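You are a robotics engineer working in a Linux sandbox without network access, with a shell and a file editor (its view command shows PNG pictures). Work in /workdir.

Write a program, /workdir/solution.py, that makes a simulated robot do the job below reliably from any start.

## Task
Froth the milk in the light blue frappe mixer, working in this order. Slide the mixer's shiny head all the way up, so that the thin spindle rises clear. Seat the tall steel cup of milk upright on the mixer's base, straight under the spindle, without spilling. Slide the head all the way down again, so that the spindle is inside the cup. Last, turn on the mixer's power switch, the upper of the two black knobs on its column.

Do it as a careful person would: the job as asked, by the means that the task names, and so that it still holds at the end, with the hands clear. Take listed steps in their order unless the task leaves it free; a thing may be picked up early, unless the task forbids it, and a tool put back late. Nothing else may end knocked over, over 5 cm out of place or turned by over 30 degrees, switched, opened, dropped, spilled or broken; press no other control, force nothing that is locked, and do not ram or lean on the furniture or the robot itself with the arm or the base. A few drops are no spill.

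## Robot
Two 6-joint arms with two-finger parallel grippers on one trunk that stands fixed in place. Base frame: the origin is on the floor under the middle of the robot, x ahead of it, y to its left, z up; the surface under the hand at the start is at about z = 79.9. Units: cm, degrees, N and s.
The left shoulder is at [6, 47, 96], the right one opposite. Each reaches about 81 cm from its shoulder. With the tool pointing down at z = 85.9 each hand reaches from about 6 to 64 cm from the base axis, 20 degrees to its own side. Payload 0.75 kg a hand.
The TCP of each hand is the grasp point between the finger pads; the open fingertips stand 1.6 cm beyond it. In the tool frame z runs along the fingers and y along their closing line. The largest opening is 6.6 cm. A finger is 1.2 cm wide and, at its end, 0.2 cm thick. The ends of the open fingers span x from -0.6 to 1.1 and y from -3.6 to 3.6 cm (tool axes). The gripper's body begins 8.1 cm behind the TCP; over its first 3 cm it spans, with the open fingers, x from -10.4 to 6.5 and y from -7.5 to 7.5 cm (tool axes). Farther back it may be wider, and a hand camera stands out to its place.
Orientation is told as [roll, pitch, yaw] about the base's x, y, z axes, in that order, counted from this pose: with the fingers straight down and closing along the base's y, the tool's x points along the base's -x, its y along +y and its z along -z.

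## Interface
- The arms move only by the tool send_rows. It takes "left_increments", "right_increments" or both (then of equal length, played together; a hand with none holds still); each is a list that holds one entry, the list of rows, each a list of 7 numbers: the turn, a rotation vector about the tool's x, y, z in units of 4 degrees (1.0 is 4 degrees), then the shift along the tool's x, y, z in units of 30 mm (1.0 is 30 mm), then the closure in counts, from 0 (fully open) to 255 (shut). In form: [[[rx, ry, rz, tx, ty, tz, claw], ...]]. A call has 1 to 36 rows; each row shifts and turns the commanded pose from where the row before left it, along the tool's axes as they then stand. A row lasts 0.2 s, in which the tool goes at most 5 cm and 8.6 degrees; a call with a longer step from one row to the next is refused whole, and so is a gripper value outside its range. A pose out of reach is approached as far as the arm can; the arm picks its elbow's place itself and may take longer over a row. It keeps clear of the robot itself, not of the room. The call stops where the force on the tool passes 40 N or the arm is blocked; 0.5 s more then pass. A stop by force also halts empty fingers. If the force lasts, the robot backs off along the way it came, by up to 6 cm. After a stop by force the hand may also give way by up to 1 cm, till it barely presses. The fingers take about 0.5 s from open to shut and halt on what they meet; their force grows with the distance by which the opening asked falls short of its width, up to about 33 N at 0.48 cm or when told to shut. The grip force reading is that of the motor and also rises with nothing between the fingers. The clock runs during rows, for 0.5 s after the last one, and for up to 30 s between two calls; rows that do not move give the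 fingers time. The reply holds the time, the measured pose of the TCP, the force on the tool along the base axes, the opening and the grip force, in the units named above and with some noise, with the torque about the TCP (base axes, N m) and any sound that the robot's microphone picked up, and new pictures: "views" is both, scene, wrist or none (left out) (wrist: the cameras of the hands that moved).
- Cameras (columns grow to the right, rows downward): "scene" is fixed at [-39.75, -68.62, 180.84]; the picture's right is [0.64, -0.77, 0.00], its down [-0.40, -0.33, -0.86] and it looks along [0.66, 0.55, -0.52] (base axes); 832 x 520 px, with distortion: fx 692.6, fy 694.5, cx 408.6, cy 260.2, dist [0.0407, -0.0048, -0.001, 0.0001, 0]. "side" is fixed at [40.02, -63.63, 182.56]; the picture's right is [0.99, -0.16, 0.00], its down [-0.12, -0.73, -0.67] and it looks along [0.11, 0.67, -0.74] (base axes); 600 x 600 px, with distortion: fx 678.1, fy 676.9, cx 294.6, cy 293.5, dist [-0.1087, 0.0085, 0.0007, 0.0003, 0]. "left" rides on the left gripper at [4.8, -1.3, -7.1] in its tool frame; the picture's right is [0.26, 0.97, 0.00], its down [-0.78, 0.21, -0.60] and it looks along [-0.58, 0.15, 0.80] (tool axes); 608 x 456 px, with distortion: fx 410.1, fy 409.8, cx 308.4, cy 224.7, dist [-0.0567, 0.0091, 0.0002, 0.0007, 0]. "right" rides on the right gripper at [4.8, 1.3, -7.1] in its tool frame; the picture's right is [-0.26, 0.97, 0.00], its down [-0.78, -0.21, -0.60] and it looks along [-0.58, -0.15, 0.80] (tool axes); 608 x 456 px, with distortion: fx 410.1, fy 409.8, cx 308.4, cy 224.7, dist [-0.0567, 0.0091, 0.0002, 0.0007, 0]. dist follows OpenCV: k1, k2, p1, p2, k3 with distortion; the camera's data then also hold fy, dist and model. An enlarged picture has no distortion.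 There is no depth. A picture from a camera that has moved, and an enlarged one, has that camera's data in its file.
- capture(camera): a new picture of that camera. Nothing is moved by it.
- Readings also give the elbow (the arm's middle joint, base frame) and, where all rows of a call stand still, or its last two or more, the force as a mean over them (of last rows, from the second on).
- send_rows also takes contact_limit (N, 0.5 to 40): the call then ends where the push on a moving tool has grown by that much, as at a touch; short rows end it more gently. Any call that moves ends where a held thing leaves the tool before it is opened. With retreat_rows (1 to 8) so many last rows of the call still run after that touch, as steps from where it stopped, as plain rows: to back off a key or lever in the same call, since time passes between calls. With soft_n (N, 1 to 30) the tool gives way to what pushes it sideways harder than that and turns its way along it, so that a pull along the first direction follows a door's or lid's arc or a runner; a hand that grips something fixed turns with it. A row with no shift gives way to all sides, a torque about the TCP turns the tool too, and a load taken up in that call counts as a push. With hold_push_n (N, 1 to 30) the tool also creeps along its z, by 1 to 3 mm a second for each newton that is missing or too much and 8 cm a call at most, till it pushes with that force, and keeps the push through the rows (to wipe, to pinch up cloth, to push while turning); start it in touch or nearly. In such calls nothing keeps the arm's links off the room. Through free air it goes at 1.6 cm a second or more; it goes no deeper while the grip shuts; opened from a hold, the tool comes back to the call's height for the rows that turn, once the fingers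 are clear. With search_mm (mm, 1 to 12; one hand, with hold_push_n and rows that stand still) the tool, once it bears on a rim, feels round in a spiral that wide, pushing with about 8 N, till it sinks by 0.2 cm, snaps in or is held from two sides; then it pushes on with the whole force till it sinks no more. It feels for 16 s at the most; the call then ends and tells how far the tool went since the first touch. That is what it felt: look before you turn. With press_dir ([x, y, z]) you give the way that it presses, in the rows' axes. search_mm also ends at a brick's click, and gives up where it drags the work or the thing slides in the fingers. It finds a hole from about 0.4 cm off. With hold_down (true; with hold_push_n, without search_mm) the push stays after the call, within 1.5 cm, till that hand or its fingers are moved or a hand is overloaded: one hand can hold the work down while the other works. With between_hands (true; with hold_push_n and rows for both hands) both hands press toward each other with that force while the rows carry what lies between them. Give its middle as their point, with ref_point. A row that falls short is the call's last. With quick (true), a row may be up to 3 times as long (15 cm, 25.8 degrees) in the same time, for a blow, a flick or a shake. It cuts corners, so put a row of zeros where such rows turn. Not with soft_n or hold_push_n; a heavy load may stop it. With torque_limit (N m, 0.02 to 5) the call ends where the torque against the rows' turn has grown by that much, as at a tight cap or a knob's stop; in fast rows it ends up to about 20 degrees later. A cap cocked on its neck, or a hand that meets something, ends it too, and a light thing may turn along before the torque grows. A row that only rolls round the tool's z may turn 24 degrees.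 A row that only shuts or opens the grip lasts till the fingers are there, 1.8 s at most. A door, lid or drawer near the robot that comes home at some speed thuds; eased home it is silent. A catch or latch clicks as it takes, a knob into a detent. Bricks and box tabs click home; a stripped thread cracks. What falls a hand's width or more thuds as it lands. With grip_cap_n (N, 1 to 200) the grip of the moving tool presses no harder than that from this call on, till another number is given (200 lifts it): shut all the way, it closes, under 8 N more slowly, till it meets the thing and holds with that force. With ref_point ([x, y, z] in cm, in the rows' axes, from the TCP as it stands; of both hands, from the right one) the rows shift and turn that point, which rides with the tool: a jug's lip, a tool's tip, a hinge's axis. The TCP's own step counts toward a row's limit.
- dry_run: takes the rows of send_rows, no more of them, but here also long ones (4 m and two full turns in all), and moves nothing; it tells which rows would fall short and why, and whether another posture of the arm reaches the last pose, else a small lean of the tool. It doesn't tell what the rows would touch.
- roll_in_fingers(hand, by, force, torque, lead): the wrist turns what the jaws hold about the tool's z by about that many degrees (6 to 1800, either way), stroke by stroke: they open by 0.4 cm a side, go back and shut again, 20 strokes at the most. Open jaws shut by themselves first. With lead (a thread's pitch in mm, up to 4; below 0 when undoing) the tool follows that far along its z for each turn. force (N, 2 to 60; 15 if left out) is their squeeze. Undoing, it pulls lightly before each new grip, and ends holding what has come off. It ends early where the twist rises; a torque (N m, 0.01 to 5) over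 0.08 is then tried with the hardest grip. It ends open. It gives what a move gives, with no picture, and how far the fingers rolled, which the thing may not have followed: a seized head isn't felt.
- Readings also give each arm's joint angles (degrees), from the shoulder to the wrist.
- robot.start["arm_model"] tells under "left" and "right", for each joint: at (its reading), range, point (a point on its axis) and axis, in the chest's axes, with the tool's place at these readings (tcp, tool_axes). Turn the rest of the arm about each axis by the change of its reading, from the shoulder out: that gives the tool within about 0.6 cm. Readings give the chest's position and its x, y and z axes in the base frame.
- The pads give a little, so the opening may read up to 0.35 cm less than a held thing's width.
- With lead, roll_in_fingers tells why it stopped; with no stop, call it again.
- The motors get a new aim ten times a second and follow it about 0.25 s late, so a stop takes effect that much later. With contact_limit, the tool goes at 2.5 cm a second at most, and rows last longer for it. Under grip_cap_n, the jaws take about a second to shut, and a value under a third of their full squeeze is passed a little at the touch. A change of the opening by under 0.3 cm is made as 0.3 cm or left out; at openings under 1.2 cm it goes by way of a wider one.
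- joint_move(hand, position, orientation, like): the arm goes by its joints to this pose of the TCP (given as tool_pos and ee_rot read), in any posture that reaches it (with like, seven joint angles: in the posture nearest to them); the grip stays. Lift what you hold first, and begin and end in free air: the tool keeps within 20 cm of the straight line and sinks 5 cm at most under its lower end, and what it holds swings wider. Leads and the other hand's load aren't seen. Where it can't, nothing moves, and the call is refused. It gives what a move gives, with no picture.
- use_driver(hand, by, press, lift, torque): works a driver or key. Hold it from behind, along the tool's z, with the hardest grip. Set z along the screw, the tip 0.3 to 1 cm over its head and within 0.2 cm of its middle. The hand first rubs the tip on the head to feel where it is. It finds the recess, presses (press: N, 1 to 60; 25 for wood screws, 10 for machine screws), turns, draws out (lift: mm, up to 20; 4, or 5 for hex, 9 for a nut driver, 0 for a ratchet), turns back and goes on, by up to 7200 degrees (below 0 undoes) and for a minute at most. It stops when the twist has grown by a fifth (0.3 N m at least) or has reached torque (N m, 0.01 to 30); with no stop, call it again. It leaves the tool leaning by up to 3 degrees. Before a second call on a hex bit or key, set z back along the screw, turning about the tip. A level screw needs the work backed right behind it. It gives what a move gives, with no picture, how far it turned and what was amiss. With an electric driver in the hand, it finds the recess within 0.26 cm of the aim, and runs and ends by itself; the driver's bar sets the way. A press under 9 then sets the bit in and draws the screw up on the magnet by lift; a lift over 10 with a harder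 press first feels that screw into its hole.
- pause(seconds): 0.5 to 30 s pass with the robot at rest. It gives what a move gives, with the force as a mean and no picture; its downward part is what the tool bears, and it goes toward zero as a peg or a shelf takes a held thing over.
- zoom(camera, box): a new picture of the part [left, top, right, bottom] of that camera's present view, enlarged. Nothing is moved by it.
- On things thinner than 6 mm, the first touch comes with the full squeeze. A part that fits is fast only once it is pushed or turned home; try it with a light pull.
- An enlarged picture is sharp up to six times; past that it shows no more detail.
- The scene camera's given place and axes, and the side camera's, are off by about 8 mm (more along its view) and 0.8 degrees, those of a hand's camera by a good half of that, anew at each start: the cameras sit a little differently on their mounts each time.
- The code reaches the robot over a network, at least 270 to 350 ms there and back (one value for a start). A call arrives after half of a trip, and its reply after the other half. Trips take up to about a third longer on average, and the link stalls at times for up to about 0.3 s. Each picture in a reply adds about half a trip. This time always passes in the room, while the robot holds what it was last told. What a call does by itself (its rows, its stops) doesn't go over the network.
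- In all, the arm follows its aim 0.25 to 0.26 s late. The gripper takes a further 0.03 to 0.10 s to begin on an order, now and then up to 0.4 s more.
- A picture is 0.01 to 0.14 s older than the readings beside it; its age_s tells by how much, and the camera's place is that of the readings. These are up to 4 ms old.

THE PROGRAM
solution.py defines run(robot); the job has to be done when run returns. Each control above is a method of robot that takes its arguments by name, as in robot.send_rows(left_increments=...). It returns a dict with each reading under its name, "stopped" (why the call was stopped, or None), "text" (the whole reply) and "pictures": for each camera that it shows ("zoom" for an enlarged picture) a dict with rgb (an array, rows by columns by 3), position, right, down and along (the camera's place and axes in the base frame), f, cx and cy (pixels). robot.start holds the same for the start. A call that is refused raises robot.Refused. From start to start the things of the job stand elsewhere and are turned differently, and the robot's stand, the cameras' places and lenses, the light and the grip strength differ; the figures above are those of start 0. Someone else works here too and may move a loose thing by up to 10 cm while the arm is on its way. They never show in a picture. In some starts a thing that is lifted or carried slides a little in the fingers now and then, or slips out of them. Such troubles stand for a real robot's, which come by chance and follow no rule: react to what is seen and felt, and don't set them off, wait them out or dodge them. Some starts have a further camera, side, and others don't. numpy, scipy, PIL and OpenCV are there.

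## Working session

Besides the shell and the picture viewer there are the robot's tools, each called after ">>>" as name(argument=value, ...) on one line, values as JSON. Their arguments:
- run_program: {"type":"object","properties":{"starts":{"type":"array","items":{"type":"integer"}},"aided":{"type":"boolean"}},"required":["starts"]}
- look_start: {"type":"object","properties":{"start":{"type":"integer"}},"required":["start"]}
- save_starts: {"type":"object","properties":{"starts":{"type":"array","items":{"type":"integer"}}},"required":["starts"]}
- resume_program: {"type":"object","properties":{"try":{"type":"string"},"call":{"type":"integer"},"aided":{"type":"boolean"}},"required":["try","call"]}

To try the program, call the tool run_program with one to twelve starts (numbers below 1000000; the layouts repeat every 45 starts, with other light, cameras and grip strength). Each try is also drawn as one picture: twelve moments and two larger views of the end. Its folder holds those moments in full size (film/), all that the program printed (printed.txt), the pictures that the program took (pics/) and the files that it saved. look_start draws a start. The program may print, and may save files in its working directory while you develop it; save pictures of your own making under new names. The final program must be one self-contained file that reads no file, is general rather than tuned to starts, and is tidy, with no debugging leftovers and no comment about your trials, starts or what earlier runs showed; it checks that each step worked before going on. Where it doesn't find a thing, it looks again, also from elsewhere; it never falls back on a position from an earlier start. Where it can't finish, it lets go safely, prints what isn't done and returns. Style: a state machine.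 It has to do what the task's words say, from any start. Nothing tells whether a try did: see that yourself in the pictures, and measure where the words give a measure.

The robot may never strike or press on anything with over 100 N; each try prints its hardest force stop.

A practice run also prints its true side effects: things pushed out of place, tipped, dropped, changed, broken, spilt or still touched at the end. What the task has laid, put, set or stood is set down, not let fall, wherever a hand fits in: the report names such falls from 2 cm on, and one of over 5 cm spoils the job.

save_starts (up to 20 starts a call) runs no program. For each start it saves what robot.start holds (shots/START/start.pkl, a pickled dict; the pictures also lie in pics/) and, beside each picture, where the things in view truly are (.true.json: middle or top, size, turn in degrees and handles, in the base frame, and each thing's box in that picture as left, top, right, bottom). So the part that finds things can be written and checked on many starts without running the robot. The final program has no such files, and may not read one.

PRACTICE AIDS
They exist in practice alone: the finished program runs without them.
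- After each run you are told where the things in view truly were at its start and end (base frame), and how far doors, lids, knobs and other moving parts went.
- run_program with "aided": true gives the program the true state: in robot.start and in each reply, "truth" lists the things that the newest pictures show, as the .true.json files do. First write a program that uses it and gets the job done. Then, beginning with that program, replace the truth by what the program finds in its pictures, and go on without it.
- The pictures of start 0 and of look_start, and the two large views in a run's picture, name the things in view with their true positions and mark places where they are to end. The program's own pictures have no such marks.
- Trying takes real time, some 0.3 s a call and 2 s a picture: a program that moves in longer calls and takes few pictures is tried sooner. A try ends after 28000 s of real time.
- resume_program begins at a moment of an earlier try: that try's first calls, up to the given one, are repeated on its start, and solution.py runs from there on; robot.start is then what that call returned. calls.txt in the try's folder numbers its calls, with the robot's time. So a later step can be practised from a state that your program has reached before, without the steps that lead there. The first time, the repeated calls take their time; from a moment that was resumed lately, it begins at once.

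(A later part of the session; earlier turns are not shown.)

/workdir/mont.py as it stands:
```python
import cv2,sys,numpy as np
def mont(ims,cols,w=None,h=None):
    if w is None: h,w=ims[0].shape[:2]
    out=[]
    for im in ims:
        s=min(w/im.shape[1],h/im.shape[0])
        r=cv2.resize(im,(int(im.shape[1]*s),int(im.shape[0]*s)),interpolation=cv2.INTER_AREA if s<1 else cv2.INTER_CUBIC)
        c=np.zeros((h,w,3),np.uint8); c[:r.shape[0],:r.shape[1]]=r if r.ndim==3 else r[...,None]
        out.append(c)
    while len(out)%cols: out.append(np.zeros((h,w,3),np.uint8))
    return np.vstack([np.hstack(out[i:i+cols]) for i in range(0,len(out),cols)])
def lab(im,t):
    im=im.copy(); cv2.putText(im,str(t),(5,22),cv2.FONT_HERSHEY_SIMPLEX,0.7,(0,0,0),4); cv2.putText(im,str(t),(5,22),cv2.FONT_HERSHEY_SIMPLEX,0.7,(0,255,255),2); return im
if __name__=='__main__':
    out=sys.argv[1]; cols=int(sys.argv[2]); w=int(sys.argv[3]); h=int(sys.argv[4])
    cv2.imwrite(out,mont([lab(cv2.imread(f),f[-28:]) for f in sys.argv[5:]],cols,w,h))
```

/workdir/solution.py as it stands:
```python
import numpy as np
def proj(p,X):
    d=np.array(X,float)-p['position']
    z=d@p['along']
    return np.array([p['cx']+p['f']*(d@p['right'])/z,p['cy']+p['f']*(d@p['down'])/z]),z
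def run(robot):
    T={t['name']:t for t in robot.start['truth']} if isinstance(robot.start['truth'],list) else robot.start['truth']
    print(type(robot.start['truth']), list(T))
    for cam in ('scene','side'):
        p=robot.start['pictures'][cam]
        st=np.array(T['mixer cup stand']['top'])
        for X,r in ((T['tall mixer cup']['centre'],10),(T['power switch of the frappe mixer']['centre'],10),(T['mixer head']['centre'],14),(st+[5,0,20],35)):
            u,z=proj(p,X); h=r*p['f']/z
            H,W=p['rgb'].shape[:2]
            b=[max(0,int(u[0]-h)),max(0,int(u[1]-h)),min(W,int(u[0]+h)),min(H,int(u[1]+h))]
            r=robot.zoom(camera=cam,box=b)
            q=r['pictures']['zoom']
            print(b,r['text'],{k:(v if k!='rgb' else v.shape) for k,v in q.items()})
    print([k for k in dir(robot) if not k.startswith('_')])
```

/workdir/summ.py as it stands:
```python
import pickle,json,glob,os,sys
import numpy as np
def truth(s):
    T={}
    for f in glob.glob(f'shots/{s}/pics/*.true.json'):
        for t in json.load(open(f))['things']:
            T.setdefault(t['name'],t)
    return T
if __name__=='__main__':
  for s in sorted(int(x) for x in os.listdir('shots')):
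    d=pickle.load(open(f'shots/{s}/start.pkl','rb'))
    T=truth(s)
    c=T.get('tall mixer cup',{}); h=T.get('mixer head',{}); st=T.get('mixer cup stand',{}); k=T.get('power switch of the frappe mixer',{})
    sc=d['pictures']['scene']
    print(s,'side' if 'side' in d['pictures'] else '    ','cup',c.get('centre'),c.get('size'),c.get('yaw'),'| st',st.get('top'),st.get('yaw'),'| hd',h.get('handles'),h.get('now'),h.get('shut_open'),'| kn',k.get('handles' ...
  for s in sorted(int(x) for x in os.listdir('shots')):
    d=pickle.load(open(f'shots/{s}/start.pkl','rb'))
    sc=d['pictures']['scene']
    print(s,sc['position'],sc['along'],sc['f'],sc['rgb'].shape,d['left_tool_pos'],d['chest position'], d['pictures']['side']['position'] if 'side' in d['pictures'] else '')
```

View /workdir/v/a.jpg

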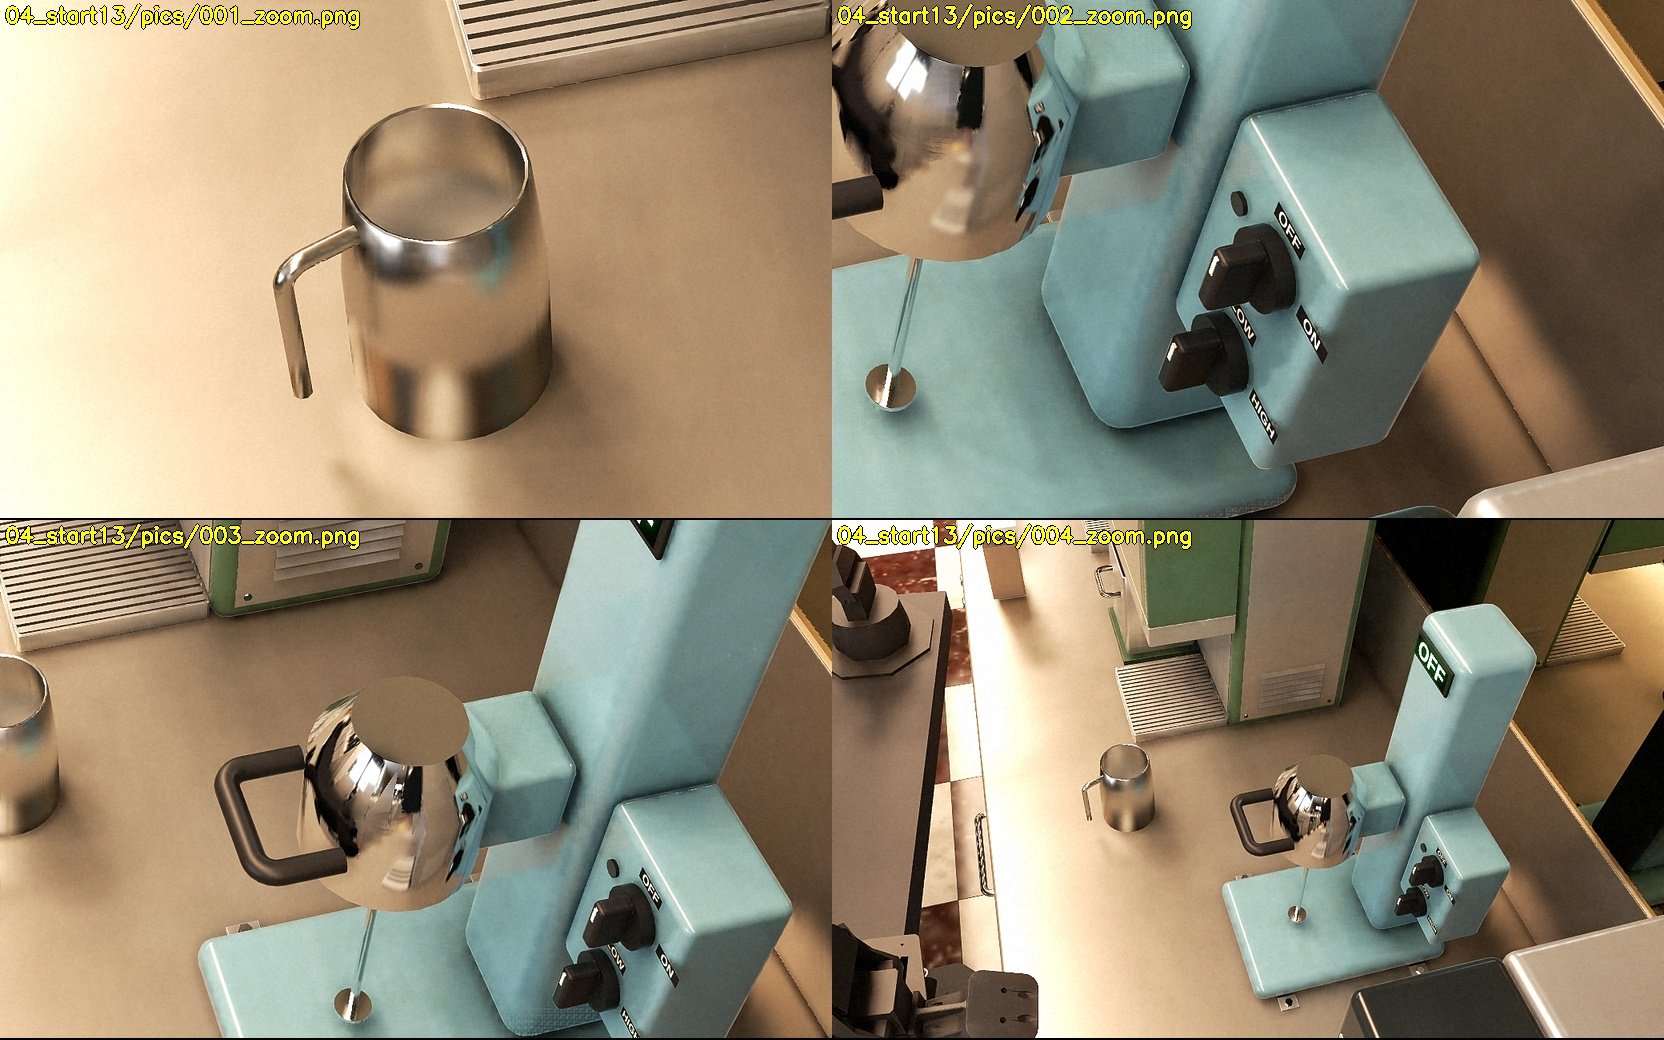

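View /workdir/v/b.jpg

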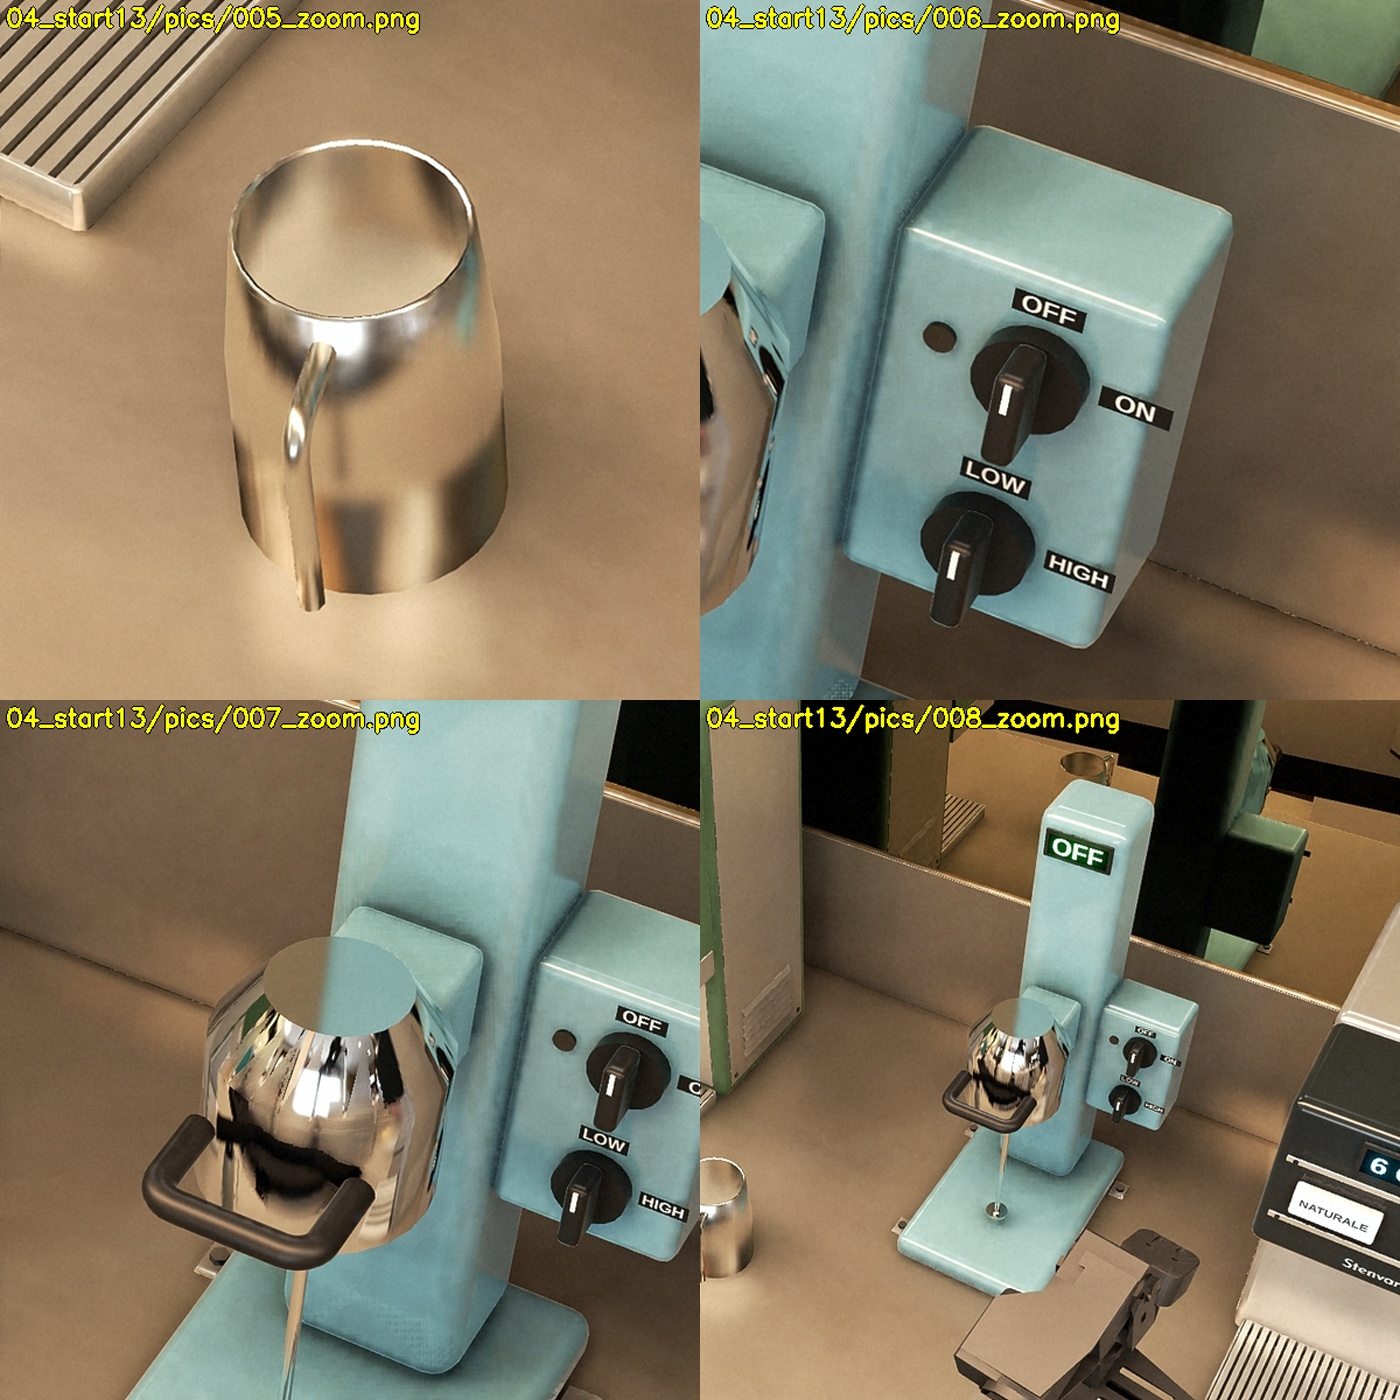

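```bash
cd /workdir && cat > rel.py <<'E'
from summ import *
import collections
R=collections.defaultdict(list)
def mixer_true(T):
    st=np.array(T['mixer cup stand']['top'])
    yaw=np.radians(T['mixer cup stand']['yaw']+90)
    return st,yaw
if __name__=='__main__':
  for s in sorted(int(x) for x in os.listdir('shots')):
    T=truth(s)
    st,yaw=mixer_true(T)
    c,sn=np.cos(yaw),np.sin(yaw); M=np.array([[c,-sn,0],[sn,c,0],[0,0,1]])
    for n,t in T.items():
        p=np.array(t.get('centre',t.get('top')))
        R[n].append((p-st)@M)
        if 'handles' in t: R[n+' H'].append((np.array(t['handles'][0])-st)@M)
        if 'pivot' in t: R[n+' P'].append((np.array(t['pivot'])-st)@M)
    cup=np.array(T['tall mixer cup']['centre']); kn=np.array(T['power switch of the frappe mixer']['handles'][0])
    L=np.array([6,47]);Rr=np.array([6,-47])
    f=lambda p:'%.0f/%.0f'%(np.linalg.norm(p[:2]-L),np.linalg.norm(p[:2]-Rr))
    print(s,'cup rel',((cup-st)@M).round(1)[:2],'cup',f(cup),'stand',f(st),'knob',f(kn))
  for n,v in R.items():
    v=np.array(v); print(n,len(v),v.mean(0).round(2),v.std(0).round(2))
E
python3 rel.py
```

```text
0 cup rel [-20.9  14.4] cup 60/61 stand 84/70 knob 97/74
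1 cup rel [-17.3  23.6] cup 43/83 stand 70/76 knob 83/77
2 cup rel [-12.2  25.6] cup 59/75 stand 86/71 knob 99/75
3 cup rel [ 4.4 16.2] cup 68/83 stand 75/69 knob 88/71
4 cup rel [-12.5  27.5] cup 54/86 stand 78/72 knob 91/73
5 cup rel [ 9.3 18. ] cup 74/90 stand 75/71 knob 87/72
6 cup rel [-12.2  18.6] cup 51/77 stand 72/73 knob 85/74
7 cup rel [-8.8 25.8] cup 62/79 stand 84/68 knob 96/70
8 cup rel [-9.  18.8] cup 55/83 stand 73/75 knob 85/75
9 cup rel [-26.7  33.3] cup 41/75 stand 83/72 knob 96/77
10 cup rel [-1.2 27.4] cup 70/83 stand 90/71 knob 102/76
11 cup rel [-16.7  19.9] cup 54/71 stand 80/68 knob 92/69
12 cup rel [ 3.  25.6] cup 69/88 stand 83/71 knob 96/75
13 cup rel [-19.1  25.1] cup 60/65 stand 92/69 knob 104/75
14 cup rel [-8.3 30.9] cup 55/90 stand 77/72 knob 89/73
15 cup rel [-2.5 17.6] cup 61/83 stand 73/72 knob 86/73
16 cup rel [-7.5 16.3] cup 62/79 stand 77/72 knob 89/73
17 cup rel [-20.1  15.1] cup 53/68 stand 78/71 knob 91/73
18 cup rel [ 4.1 16.5] cup 63/118 stand 62/102 knob 72/102
19 cup rel [-3.2 24.2] cup 66/84 stand 82/70 knob 94/72
20 cup rel [-17.5   9.9] cup 71/62 stand 90/73 knob 102/78
21 cup rel [-1.5 14.2] cup 65/81 stand 75/73 knob 87/74
22 cup rel [-20.6  32.3] cup 37/91 stand 70/75 knob 82/75
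23 cup rel [-16.7  25. ] cup 54/76 stand 82/69 knob 95/72
24 cup rel [-17.6  10.2] cup 53/67 stand 73/72 knob 85/74
25 cup rel [-21.7  16.8] cup 51/67 stand 78/71 knob 91/73
26 cup rel [-10.6  23.7] cup 64/75 stand 89/71 knob 101/76
27 cup rel [-26.7  21.6] cup 46/76 stand 80/75 knob 92/75
28 cup rel [-10.5  25.1] cup 57/79 stand 81/69 knob 93/71
29 cup rel [-18.7  16.7] cup 47/72 stand 72/71 knob 84/72
30 cup rel [-12.5  27.4] cup 59/81 stand 85/73 knob 98/76
31 cup rel [-21.2  23.4] cup 62/67 stand 93/73 knob 106/79
32 cup rel [-8.9 32.1] cup 57/84 stand 82/68 knob 95/70
33 cup rel [-7.1 17.7] cup 51/112 stand 61/102 knob 72/101
34 cup rel [-20.1  36.2] cup 44/80 stand 83/69 knob 96/73
35 cup rel [-2.1 23.8] cup 65/83 stand 80/68 knob 93/70
36 cup rel [-20.8  23.5] cup 39/82 stand 69/75 knob 82/76
37 cup rel [-1.2 24.5] cup 69/85 stand 83/70 knob 96/72
38 cup rel [-11.5  30.3] cup 54/82 stand 83/72 knob 95/76
39 cup rel [-16.4  13.9] cup 62/66 stand 84/68 knob 96/71
40 cup rel [-12.9  23.7] cup 47/80 stand 72/70 knob 84/71
41 cup rel [-5.4 20. ] cup 72/78 stand 90/74 knob 103/79
42 cup rel [-4.4 16.5] cup 64/80 stand 78/73 knob 91/76
43 cup rel [-29.6  29.2] cup 45/73 stand 86/68 knob 99/71
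44 cup rel [-23.6   6.6] cup 64/60 stand 86/72 knob 99/75
45 cup rel [-20.9  14.4] cup 60/61 stand 84/70 knob 97/74
46 cup rel [-17.3  23.6] cup 43/83 stand 70/76 knob 83/77
63 cup rel [ 4.1 16.5] cup 60/103 stand 63/88 knob 75/89
90 cup rel [-20.9  14.4] cup 60/61 stand 84/70 knob 97/74
1000 cup rel [-1.2 27.4] cup 70/83 stand 90/71 knob 102/76
mixer head 50 [ 9.800e-01 -1.000e-02  2.387e+01] [0.04 0.04 0.04]
mixer head H 50 [-8.700e+00  2.000e-02  2.398e+01] [0.04 0.06 0.04]
tall mixer cup 50 [-11.88  21.62   2.74] [9.21 6.5  0.05]
mixer cup stand 50 [0. 0. 0.] [0. 0. 0.]
power switch of the frappe mixer 50 [ 8.84 -9.52 22.49] [0.05 0.05 0.04]
power switch of the frappe mixer H 50 [ 8.08 -9.51 22.49] [0.06 0.06 0.04]
power switch of the frappe mixer P 50 [ 9.98 -9.52 22.49] [0.07 0.06 0.04]
juicer cover 48 [-11.39  55.76  34.45] [0.27 0.07 0.05]
juicer cover H 48 [-13.87  42.52  40.  ] [0.21 0.09 0.01]
juicer cover P 48 [-11.58  73.62  -3.  ] [0.35 0.07 0.  ]
juicer start key 45 [-11.41  53.02  49.  ] [0.25 0.07 0.01]
juicer start key H 45 [-11.81  53.02  49.  ] [0.25 0.07 0.01]
still water key 48 [-10.55 -32.98  31.49] [0.16 0.07 0.04]
still water key H 48 [-10.95 -32.99  31.49] [0.16 0.07 0.04]
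left squeezing drum 39 [-1.41 63.   36.  ] [0.31 0.05 0.02]
left squeezing drum P 39 [-0.91 62.99 36.  ] [0.31 0.05 0.02]
sparkling water key 46 [-10.57 -42.99  31.49] [0.21 0.07 0.04]
sparkling water key H 46 [-10.97 -42.98  31.49] [0.21 0.07 0.04]
power switch of the orange juicer 50 [-12.16  42.02  49.  ] [0.21 0.07 0.01]
power switch of the orange juicer H 50 [-12.82  42.02  49.  ] [0.2  0.07 0.01]
power switch of the orange juicer P 50 [-10.93  42.02  49.  ] [0.2  0.06 0.01]
right squeezing drum 40 [-1.43 49.   36.  ] [0.25 0.05 0.02]
right squeezing drum P 40 [-0.93 49.   36.  ] [0.25 0.05 0.02]
white-lidded ginseng canister 31 [-29.94  86.02   5.18] [0.42 0.15 0.04]
peel drawer 39 [-5.02 66.    5.45] [0.32 0.06 0.05]
peel drawer H 39 [-13.96  66.02  10.  ] [0.32 0.09 0.  ]
mixer rinse key 11 [-10.13  97.55  20.2 ] [0.31 0.04 0.  ]
mixer rinse key H 11 [-10.53  97.56  20.2 ] [0.31 0.08 0.  ]
power switch of the cream whipper 24 [ -9.33 -73.47  17.  ] [0.31 0.06 0.  ]
power switch of the cream whipper H 24 [-10.09 -73.46  17.  ] [0.29 0.07 0.  ]
power switch of the cream whipper P 24 [ -8.19 -73.47  17.  ] [0.3  0.06 0.  ]
soda gas valve 5 [  4.31 -53.99  31.  ] [0.24 0.06 0.  ]
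soda gas valve H 5 [  3.53 -54.    31.  ] [0.23 0.04 0.  ]
soda gas valve P 5 [  5.43 -54.    31.  ] [0.24 0.03 0.  ]
cream well lid 4 [ -1.03 -79.97  38.53] [0.17 0.03 0.04]
cream well lid H 4 [ -8.07 -79.91  38.6 ] [0.15 0.04 0.  ]
cream well lid P 4 [  6.72 -79.99  38.53] [0.14 0.02 0.04]
cream key 6 [ -8.8  -86.44  25.52] [0.21 0.05 0.04]
cream key H 6 [ -9.2  -86.42  25.52] [0.21 0.03 0.04]
powder door 1 [ -8.85 105.97  40.1 ] [0. 0. 0.]
powder door H 1 [-12.02  96.58  46.  ] [0. 0. 0.]
powder door P 1 [ -9.69 119.67  -3.  ] [0. 0. 0.]
ham and cheese sandwich 2 [-31.16 -99.92  -1.45] [0.05 0.02 0.05]
mixer spindle 1 [0. 0. 8.] [0. 0. 0.]
mixer spindle P 1 [ 0.  0. 10.] [0. 0. 0.]
```

```bash
cd /workdir && cat > tri.py <<'E'
import json,numpy as np
from scipy.spatial.transform import Rotation as Ro
from scipy.optimize import least_squares
D='runs/004_start13/pics/'
C={i:json.load(open(D+'%03d_zoom.json'%i)) for i in range(1,9)}
st=np.array([69.3,-19.1,83.8]); yaw=np.radians(6.7)
M=Ro.from_euler('z',yaw).as_matrix()
def pix(i,u,v):
    if i<=4: return u-832*((i-1)%2), v-520*((i-1)//2)
    return (u-700*((i-5)%2))*6/7,(v-700*((i-5)//2))*6/7
def ray(i,u,v,x):
    c=C[i]; u,v=pix(i,u,v)
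    d=np.array(c['along'])+np.array(c['right'])*(u-c['cx'])/c['f']+np.array(c['down'])*(v-c['cy'])/c['f']
    d=Ro.from_rotvec(x[:3]).apply(d); d/=np.linalg.norm(d)
    return (np.array(c['position'])+x[3:]-st)@M, d@M
known={0:[(2,1211,277,(8.08-0.6,-9.5,22.5)),(3,243,822,(-8.7,0,24))],1:[(6,1002,420,(8.08-0.6,-9.5,22.5)),(7,235,1222,(-8.7,0,24))]}
X={}
for k,v in known.items():
    def f(x):
        r=[]
        for i,a,b,P in v:
            o,d=ray(i,a,b,x); r+=list(np.cross(np.array(P)-o,d)/0.1)
        return r+list(x[:3]/0.01)+list(x[3:]/0.5)
    X[k]=least_squares(f,np.zeros(6)).x; print(X[k].round(3))
def R(i,u,v): return ray(i,u,v,X[0 if i<=4 else 1])
def tri(n,a,b):
    (o1,d1),(o2,d2)=R(*a),R(*b)
    t=np.linalg.lstsq(np.c_[d1,-d2],o2-o1,rcond=None)[0]
    p,q=o1+t[0]*d1,o2+t[1]*d2
    print(n,((p+q)/2).round(2),np.linalg.norm(p-q).round(2))
def pl(n,a,ax,val):
    o,d=R(*a); print(n,(o+d*(val-o[ax])/d[ax]).round(2))
tri('disc',(2,891,387),(8,996,1212))
tri('headtop',(3,411,720),(7,339,986))
tri('lamp',(2,1239,204),(6,940,337))
tri('low knob',(2,1171,360),(6,951,585))
tri('box tfr',(2,1346,290),(6,1168,330))
tri('box tbr',(2,1478,255),(6,1232,208))
tri('box bfr',(2,1262,468),(6,1092,648))
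tri('disp',(4,1432,668),(8,1078,854))
tri('col tfr',(4,1464,660),(8,1125,832))
tri('col tfl',(4,1425,616),(8,1050,815))
tri('col tbr',(4,1536,648),(8,1152,797))
tri('col tbl',(4,1495,603),(8,1080,779))
tri('base fl',(4,1223,884),(8,897,1240))
tri('cup rim',(1,436,172),(5,353,229))
tri('cup h end',(1,301,395),(5,311,604))
tri('cup h root',(1,357,234),(5,322,352))
tri('cup h knee',(1,283,277),(5,296,440))
tri('carr tbr',(2,1189,68),(6,824,208))
pl('base fr',(4,1258,992),2,0); pl('base br',(4,1443,948),2,0);pl('base br',(8,1124,1153),2,0)
pl('rim l',(5,231,225),2,8.5); pl('rim r',(5,475,232),2,8.5)
pl('disp tl',(8,1047,828),0,8);pl('disp br',(8,1108,880),0,8)
pl('tray fr',(4,1131,740),2,-3);pl('tray br/juicer fr',(4,1234,723),2,-3);pl('juicer br',(4,1343,707),2,-3)
pl('water tfl',(4,1355,992),2,37); pl('water t mid',(4,1505,958),2,37)
pl('counter edge',(4,1000,750),2,-3); pl('counter edge',(4,1035,950),2,-3);pl('back',(8,900,1030),2,-3)
E
python3 tri.py
```

```text
[ 0.004 -0.    -0.005 -0.067 -0.156  0.434]
[ 0.002 -0.007 -0.004 -0.454  0.071  0.354]
disc [ 0.19 -0.01  1.02] 0.03
headtop [ 0.12  0.25 29.6 ] 0.06
lamp [10.15 -6.32 22.1 ] 0.02
low knob [ 7.6  -8.88 15.23] 0.09
box tfr [ 10.76 -12.58  25.03] 0.19
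box tbr [ 15.98 -12.51  25.67] 0.1
box bfr [ 10.61 -12.83  12.  ] 0.05
disp [ 9.    0.38 43.22] 0.12
col tfr [ 9.08 -3.52 47.3 ] 0.43
col tfl [ 8.94  3.73 46.62] 0.32
col tbr [16.38 -3.27 46.98] 0.45
col tbl [16.36  3.98 46.54] 0.42
base fl [-7.66  8.04 -1.  ] 0.1
cup rim [-17.88  25.29   8.28] 0.05
cup h end [-24.09  22.9   -0.48] 0.09
cup h root [-21.17  24.15   6.93] 0.04
cup h knee [-24.14  22.92   6.84] 0.09
carr tbr [ 8.7  -2.53 26.53] 0.05
base fr [-7.85 -8.68  0.  ]
base br [17.3  -8.56  0.  ]
base br [17.09 -8.38  0.  ]
rim l [-19.75  28.14   8.5 ]
rim r [-16.34  22.17   8.5 ]
disp tl [ 8.    3.43 45.64]
disp br [ 8.  -3.2 42.3]
tray fr [-14.63  39.3   -3.  ]
tray br/juicer fr [ 3.   39.03 -3.  ]
juicer br [22.26 38.28 -3.  ]
water tfl [ -8.32 -25.92  37.  ]
water t mid [  4.21 -26.04  37.  ]
counter edge [-35.9   42.14  -3.  ]
counter edge [-34.48   5.17  -3.  ]
back [25.09 25.78 -3.  ]
```

```bash
cd /workdir && mkdir -p dev && cat > dev/kin.py <<'E'
import math
import pickle
import numpy as np
from scipy.spatial.transform import Rotation as Rot

DOWN = np.diag([-1.0, 1.0, -1.0])

def rot(axis, deg):
    return Rot.from_rotvec(np.radians(deg) * np.asarray(axis, float)).as_matrix()
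EX, EY, EZ = np.eye(3)
def frame(R=None, p=None):
    T = np.eye(4)
    if R is not None: T[:3, :3] = R
    if p is not None: T[:3, 3] = p
    return T
def aim(az, pitch, roll=0.0):
    return rot(EZ, az) @ rot(EY, pitch - 90) @ DOWN @ rot(EZ, roll)
def rv(R): return np.degrees(Rot.from_matrix(R).as_rotvec())
def read_pose(r, s):
    return frame(Rot.from_euler('xyz', r[s + '_ee_rot'], degrees=True).as_matrix() @ DOWN, r[s + '_tool_pos'])
def between(A, B, t):
    w = Rot.from_matrix(A[:3, :3].T @ B[:3, :3]).as_rotvec()
    return frame(A[:3, :3] @ Rot.from_rotvec(w * t).as_matrix(), A[:3, 3] * (1 - t) + B[:3, 3] * t)
LOG = []
class Arm:
    def __init__(self, robot, side):
        self.robot, self.side = robot, side
        self.sh = np.array([6, 47 if side == 'left' else -47, 96.0])
        self.r = robot.start
        self.cmd = read_pose(robot.start, side)
        self.claw = 0
    @property
    def pose(self): return read_pose(self.r, self.side)
    def az(self, p): return math.degrees(math.atan2(p[1] - self.sh[1], p[0] - self.sh[0]))
    def go(self, targets, cm=4.0, deg=8.0, claw=None, still=0, tag='', **kw):
        if isinstance(targets, np.ndarray): targets = [targets]
        if claw is not None: self.claw = claw
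        rows = []; cur = self.cmd
        for T in targets:
            n = max(1, math.ceil(np.linalg.norm(T[:3, 3] - cur[:3, 3]) / cm), math.ceil(np.linalg.norm(rv(cur[:3, :3].T @ T[:3, :3])) / deg))
            a = cur
            for i in range(1, n + 1):
                nx = between(a, T, i / n); d = np.linalg.inv(cur) @ nx
                rows.append([*(rv(d[:3, :3]) / 4).tolist(), *(d[:3, 3] / 3).tolist(), self.claw]); cur = nx
        rows += [[0, 0, 0, 0, 0, 0, self.claw]] * still
        self.cmd = cur
        while rows:
            k = dict(kw)
            if len(rows) > 36: k.pop('views', None)
            self.r = self.robot.send_rows(**{self.side + '_increments': [rows[:36]]}, **k); rows = rows[36:]
            if self.r['stopped']: break
        self.show(tag)
        return self.r
    def show(self, tag=''):
        r, s = self.r, self.side
        P = self.pose
        print(tag, s[0], 't', r['t'], 'pos', P[:3, 3], 'err', (P[:3, 3] - self.cmd[:3, 3]).round(2), rv(P[:3, :3] @ self.cmd[:3, :3].T).round(1), 'F', r[s + '_contact_force'], 'w', r[s + '_grip_width'], r[s + '_grip_force'], 'q', np.round(r[s + '_joint angles']).astype(int)[[0,1,3,4,5,6]], r['stopped'] or '')
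        LOG.append(dict(tag=tag, side=s, cmd=self.cmd.copy(), r=r))
def save():
    pickle.dump(LOG, open('log.pkl', 'wb'))
def truths(r): return {t['name']: t for t in r.get('truth') or []}
def mixer_frame(T):
    st = np.array(T['mixer cup stand']['top']); d = np.array(T['power switch of the frappe mixer']['pivot']) - T['mixer head']['handles'][0]
    yaw = math.degrees(math.atan2(d[1], d[0]) - math.atan2(-9.5, 18.7))
    return frame(rot(EZ, yaw), st)
def at(M, p): return np.asarray(p, float) @ M[:3, :3].T + M[:3, 3]
E
cat > dev/e1.py <<'E'
def run(robot):
    np.set_printoptions(suppress=True, linewidth=200)
    T = truths(robot.start); M = mixer_frame(T)
    LOG.append(dict(tag='start', r=robot.start, M=M))
    a = Arm(robot, 'right')
    h = at(M, [-8.7, 0, 24]); az = a.az(h)
    try:
        R = aim(az, 45, 0); a.go(frame(R, h - 25 * aim(az, 0)[:, 2]), views='wrist', tag='look0')
        print(a.r['text'], list(a.r))
        for i in range(3): a.go([], still=1, tag='zero')
        a.go(frame(aim(az - 20, 45, 0), h - 25 * aim(az-20, 0)[:, 2]), views='wrist', tag='look1')
        R = aim(az - 10, 20, -90)
        a.go(frame(R, h - 15 * R[:, 2]), views='wrist', tag='pre15')
        a.go(frame(R, h - 6 * R[:, 2]), views='both', tag='pre6')
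        a.go(frame(R, h), cm=1, views='both', tag='at')
        a.go([], claw=255, still=3, views='both', tag='shut')
        for i in range(1, 8):
            a.go(frame(R, h + [0, 0, 2 * i]), cm=1, tag='up%d' % i, views='wrist' if i in (3, 7) else 'none')
            print(truths(a.r).get('mixer head', {}).get('now'))
        a.go([], claw=0, still=3, views='both', tag='open')
        a.go(frame(R, h + [0, 0, 12] - 12 * aim(az - 10, 0)[:, 2]), views='both', tag='back')
        a.r = robot.pause(seconds=5); a.show('pause')
        R = aim(az, 45, 0); a.go(frame(R, h - 25 * aim(az, 0)[:, 2]), views='wrist', tag='look0')
    finally:
        save()
E
cat dev/kin.py dev/e1.py > solution.py
```

```text
(no output)
```

>>> run_program(starts=[13], aided=true)

```text
start 13: the program ran to its end; ended at 40 s after 20 calls; force stops 2, the hardest at 40 N; side effects: none; picture: runs/005_start13/film.png
truly, at the start (base frame, cm): mixer head middle [70.3, -19.0, 107.7], slid to 12.0 (shut 0.0, open 12.0); tall mixer cup middle [47.3, 3.5, 86.5], turned 27.0 degrees; mixer cup stand top [69.3, -19.1, 83.8], turned -83.0 degrees; power switch of the frappe mixer middle [79.2, -27.5, 106.3], turned to 0.0 degrees (shut 0.0, open 90.0); juicer cover middle [51.3, 34.9, 118.2], turned to 0.0 degrees (shut 0.0, open 95.0); left squeezing drum middle [60.4, 43.3, 119.8], turned to -0.0 degrees (shut 0.0, open 360.0); white-lidded ginseng canister middle [29.4, 62.8, 89.0], turned -83.0 degrees; juicer start key middle [51.6, 32.2, 132.8], slid to -0.0 (shut 0.0, open 0.4); still water key middle [62.7, -53.1, 115.3], slid to -0.0 (shut 0.0, open 0.4); mixer rinse key middle [47.4, 76.5, 104.0], slid to -0.0 (shut 0.0, open 0.4); right squeezing drum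 middle [62.0, 29.4, 119.8], turned to -0.0 degrees (shut 0.0, open 360.0); peel drawer middle [56.4, 45.9, 89.3], slid to 0.0 (shut 0.0, open 11.0); sparkling water key middle [63.9, -63.0, 115.3], slid to -0.0 (shut 0.0, open 0.4); power switch of the orange juicer middle [52.2, 21.2, 132.8], turned to 90.0 degrees (shut 0.0, open 90.0); powder door middle [47.6, 85.0, 123.9], turned to 0.0 degrees (shut 0.0, open 95.0)
truly, at the end (base frame, cm): mixer head middle [70.3, -19.0, 108.6], slid to 11.06 (shut 0.0, open 12.0); tall mixer cup middle [47.3, 3.5, 86.5], turned 27.0 degrees; mixer cup stand top [69.3, -19.1, 83.8], turned -83.0 degrees; power switch of the frappe mixer middle [79.2, -27.5, 106.3], turned to 0.0 degrees (shut 0.0, open 90.0); juicer cover middle [51.3, 34.9, 118.2], turned to 0.0 degrees (shut 0.0, open 95.0); left squeezing drum middle [60.4, 43.3, 119.8], turned to -0.0 degrees (shut 0.0, open 360.0); white-lidded ginseng canister middle [29.4, 62.8, 89.0], turned -83.0 degrees; juicer start key middle [51.6, 32.2, 132.8], slid to -0.0 (shut 0.0, open 0.4); mixer rinse key middle [47.4, 76.5, 104.0], slid to -0.0 (shut 0.0, open 0.4); mixer spindle middle [69.3, -19.1, 92.7], turned to 0.0 degrees (shut 0.0, open 360.0); right squeezing drum middle [62.0, 29.4, 119.8], turned to -0.0 degrees (shut 0.0, open 360.0); still water key middle [62.7, -53.1, 115.3], slid to -0.0 (shut 0.0, open 0.4); peel drawer middle [56.4, 45.9, 89.3], slid to 0.0 (shut 0.0, open 11.0); power switch of the orange juicer middle [52.2, 21.2, 132.8], turned to 90.0 degrees (shut 0.0, open 90.0); powder door middle [47.6, 85.0, 123.9], turned to 0.0 degrees (shut 0.0, open 95.0); mixer speed knob middle [79.1, -27.0, 99.3], turned to 0.0 degrees (shut 0.0, open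 90.0)
truly, parts that move: mixer head slides from 0 (shut) to 120 (open) mm: 120 at the start, 110.6 to 120 on the way, 110.6 at the end; power switch of the frappe mixer turns from 0 (shut) to 90 (open) degrees: 0 at the start, 0 to 0 on the way, 0 at the end; juicer cover turns from 0 (shut) to 95 (open) degrees: 0 at the start, 0 to 0 on the way, 0 at the end; left squeezing drum turns from 0 (shut) to 360 (open) degrees: -0 at the start, -0 to -0 on the way, -0 at the end; juicer start key slides from 0 (shut) to 4 (open) mm: -0 at the start, -0 to -0 on the way, -0 at the end; still water key slides from 0 (shut) to 4 (open) mm: -0 at the start, -0 to -0 on the way, -0 at the end; mixer rinse key slides from 0 (shut) to 4 (open) mm: -0 at the start, -0 to -0 on the way, -0 at the end; right squeezing drum turns from 0 (shut) to 360 (open) degrees: -0 at the start, -0 to -0 on the way, -0 at the end
os [ 46.92 -23.97 112.81] err [-0.2   0.09 -0.12] [-0.2  0.1 -0.3] F [-9.4, -5.0, -3.3] w 6.61 0.0 q [ 38 -12 115 -69  22 -15] 
pre6 r t 12.1 pos [ 54.88 -21.53 109.37] err [-0.37  0.18 -0.48] [-0.7  0.5 -0.1] F [-12.3, -7.5, -0.6] w 6.61 0.0 q [ 33   5 103 -76  17  -9] 
at r t 14.6 pos [ 60.44 -20.17 107.3 ] err [-0.22 -0.03 -0.5 ] [-0.7  0.5 -0.2] F [-14.5, -6.8, -0.8] w 6.61 0.0 q [ 31  16  92 -74  15 -11] 
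shut r t 16.8 pos [ 60.68 -20.18 107.75] err [ 0.02 -0.04 -0.05] [-0.4 -0.2 -0.2] F [0.4, -0.2, 3.2] w 1.33 29.4 q [ 31  16  91 -76  14 -10] 
up1 r t 18.3 pos [ 60.64 -20.13 107.7 ] err [-0.02  0.01 -2.1 ] [-1.4  1.8 -0.1] F [-12.8, -10.8, -8.0] w 1.33 30.6 q [ 31  16  90 -63  16 -23] 
12.0
up2 r t 19.7 pos [ 60.61 -20.09 107.66] err [-0.05  0.05 -4.14] [-2.3  4.  -0.3] F [-15.2, -13.0, -20.0] w 1.29 29.8 q [ 31  16  88 -52  18 -34] 
12.0
up3 r t 20.9 pos [ 60.62 -20.05 108.25] err [-0.04  0.09 -5.55] [-3.1  5.6 -0.4] F [-19.2, -13.8, -26.4] w 1.29 29.7 q [ 31  16  86 -43  21 -43] 
11.36
up4 r t 22.3 pos [ 60.66 -20.09 108.54] err [-0.    0.05 -7.26] [-3.2  6.1 -0.7] F [6.0, 4.0, 5.2] w 1.29 30.2 q [ 31  16  85 -41  22 -45] stopped in row 2 (right hand): the force on the tool passed its limit at 40 N (the readings are from after the stop); the commanded pose is now the measured one
11.06
up5 r t 23.5 pos [ 60.65 -20.07 108.53] err [-0.01  0.07 -9.27] [-3.7  8.  -0.6] F [-18.4, -12.9, -15.9] w 1.29 30.3 q [ 31  17  83 -36  24 -51] 
11.06
up6 r t 25.0 pos [ 60.77 -20.05 108.45] err [  0.11   0.09 -11.35] [-3.8  9.9 -1.4] F [9.5, 7.5, 4.7] w 1.22 29.9 q [ 31  17  81 -32  27 -53] stopped in row 2 (right hand): the force on the tool passed its limit at 40 N (the readings are from after the stop); the commanded pose is now the measured one
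11.06
up7 r t 26.2 pos [ 60.76 -20.03 108.46] err [  0.1    0.11 -13.34] [-3.8 12.4 -1.5] F [-22.4, -13.9, -20.4] w 1.18 30.1 q [ 31  18  78 -28  31 -57] 
11.06
open r t 28.2 pos [ 61.06 -19.91 109.38] err [  0.4    0.23 -12.42] [-4.9 10.8 -0.8] F [3.1, 0.9, -2.6] w 6.57 0.1 q [ 31  18  77 -28  30 -59] 
back r t 30.2 pos [ 49.59 -22.94 110.4 ] err [ 0.45  0.54 -9.4 ] [-4.5 10.  -0.9] F [13.6, 7.8, 2.9] w 6.57 0.0 q [ 36  -4 105 -42  28 -42] 
pause r t 36.3 pos [ 49.47 -22.97 110.34] err [ 0.33  0.51 -9.46] [-4.6 10.  -1. ] F [14.2, 8.8, 2.6] w 6.57 0.1 q [ 36  -4 105 -42  29 -42] 
look0 r t 39.4 pos [ 36.59 -31.19 101.4 ] err [-1.63 -0.03 -6.4 ] [-4.5  9.3 -0.3] F [12.5, 7.1, 1.2] w 6.57 0.0 q [ 28 -22 128  -2  40   3]
```

```bash
cd /workdir && head -32 runs/005_start13/printed.txt | cut -c1-330; ls runs/005_start13 runs/005_start13/pics | grep -v json | tr '\n' ' '; python3 mont.py v/a.jpg 3 608 456 $(ls runs/005_start13/pics/*right*.png | tail -n +2 | head -6) $(ls runs/005_start13/pics/*scene*.png | tail -n +3 | head -3)
```

```text
look0 r t 2.1 pos [ 38.2  -31.55 108.08] err [-0.02 -0.39  0.28] [-0.1 -0.  -0.3] F [2.1, 0.5, 7.5] w 6.61 0.0 q [ 26 -27 123   0  39   0] 
t: 2.1
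left_tool_pos: [30.03, 46.96, 115.73]
left_ee_rot: [0.1, 0.5, 0.0]
left_contact_force: [0.3, -1.4, -0.9]
left_ft_torque: [0.04, -0.3, 0.03]
left_grip_width: 6.61
left_grip_force: 0.0
left_joint angles: [0.2, -19.2, 0.0, 91.0, -0.1, 108.8, 0.1]
left_elbow: [1.69, 47.01, 126.31]
right_tool_pos: [38.2, -31.55, 108.08]
right_ee_rot: [-0.1, -45.0, 25.9]
right_contact_force: [2.1, 0.5, 7.5]
right_ft_torque: [-0.12, 0.24, -0.02]
right_grip_width: 6.61
right_grip_force: 0.0
right_joint angles: [25.5, -26.9, 0.0, 123.0, 0.3, 38.8, -0.5]
right_elbow: [-1.4, -50.59, 125.5]
right joints allow a turn about the tool's z of: [170.0, -170.0]
chest position: [0.0, 0.01, 95.99]
chest axes: [[1.0, 0.0, 0.0], [0.0, 1.0, 0.0], [0.0, 0.0, 1.0]] ['stopped', 'text', 't', 'left_tool_pos', 'left_ee_rot', 'left_contact_force', 'left_ft_torque', 'left_grip_width', 'left_grip_force', 'left_joint angles', 'left_elbow', 'right_tool_pos', 'right_ee_rot', 'right_contact_force', 'right_ft_torque', 'right_grip_width', 
zero r t 3.3 pos [ 38.23 -31.5  108.06] err [ 0.01 -0.34  0.26] [ 0.  -0.3 -0.2] F [1.4, 0.4, 8.8] w 6.61 0.0 q [ 26 -27 123   0  38  -1] 
zero r t 4.4 pos [ 38.23 -31.5  108.06] err [ 0.01 -0.34  0.26] [ 0.  -0.3 -0.2] F [1.3, 1.2, 7.9] w 6.61 0.2 q [ 26 -27 123   0  38  -1] 
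zero r t 5.4 pos [ 38.23 -31.5  108.06] err [ 0.01 -0.34  0.26] [ 0.  -0.3 -0.2] F [1.8, -0.4, 8.7] w 6.61 0.1 q [ 26 -27 123   0  38  -1] 
look1 r t 6.9 pos [ 35.56 -23.14 107.38] err [-0.25 -0.31 -0.42] [-0.2 -0.   0. ] F [-5.3, -9.9, -7.9] w 6.61 0.0 q [ 55 -16 115 -41  55  65] 
pre15 r t 10.5 pos [ 46.92 -23.97 112.81] err [-0.2   0.09 -0.12] [-0.2  0.1 -0.3] F [-9.4, -5.0, -3.3] w 6.61 0.0 q [ 38 -12 115 -69  22 -15] 
pre6 r t 12.1 pos [ 54.88 -21.53 109.37] err [-0.37  0.18 -0.48] [-0.7  0.5 -0.1] F [-12.3, -7.5, -0.6] w 6.61 0.0 q [ 33   5 103 -76  17  -9] 
at r t 14.6 pos [ 60.44 -20.17 107.3 ] err [-0.22 -0.03 -0.5 ] [-0.7  0.5 -0.2] F [-14.5, -6.8, -0.8] w 6.61 0.0 q [ 31  16  92 -74  15 -11] 
shut r t 16.8 pos [ 60.68 -20.18 107.75] err [ 0.02 -0.04 -0.05] [-0.4 -0.2 -0.2] F [0.4, -0.2, 3.2] w 1.33 29.4 q [ 31  16  91 -76  14 -10] 
up1 r t 18.3 pos [ 60.64 -20.13 107.7 ] err [-0.02  0.01 -2.1 ] [-1.4  1.8 -0.1] F [-12.8, -10.8, -8.0] w 1.33 30.6 q [ 31  16  90 -63  16 -23] 
12.0
up2 r t 19.7 pos [ 60.61 -20.09 107.66] err [-0.05  0.05 -4.14] [-2.3  4.  -0.3] F [-15.2, -13.0, -20.0] w 1.29 29.8 q [ 31  16  88 -52  18 -34] 
runs/005_start13: calls.txt film film.png log.pkl pics printed.txt solution.py  runs/005_start13/pics: 000_left.png 000_right.png 000_scene.png 000_side.png 001_right.png 006_right.png 007_right.png 009_right.png 009_scene.png 010_right.png 010_scene.png 011_right.png 011_scene.png 014_right.png 019_right.png 020_right.png 020_scene.png 021_right.png 021_scene.png 024_right.png 
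```

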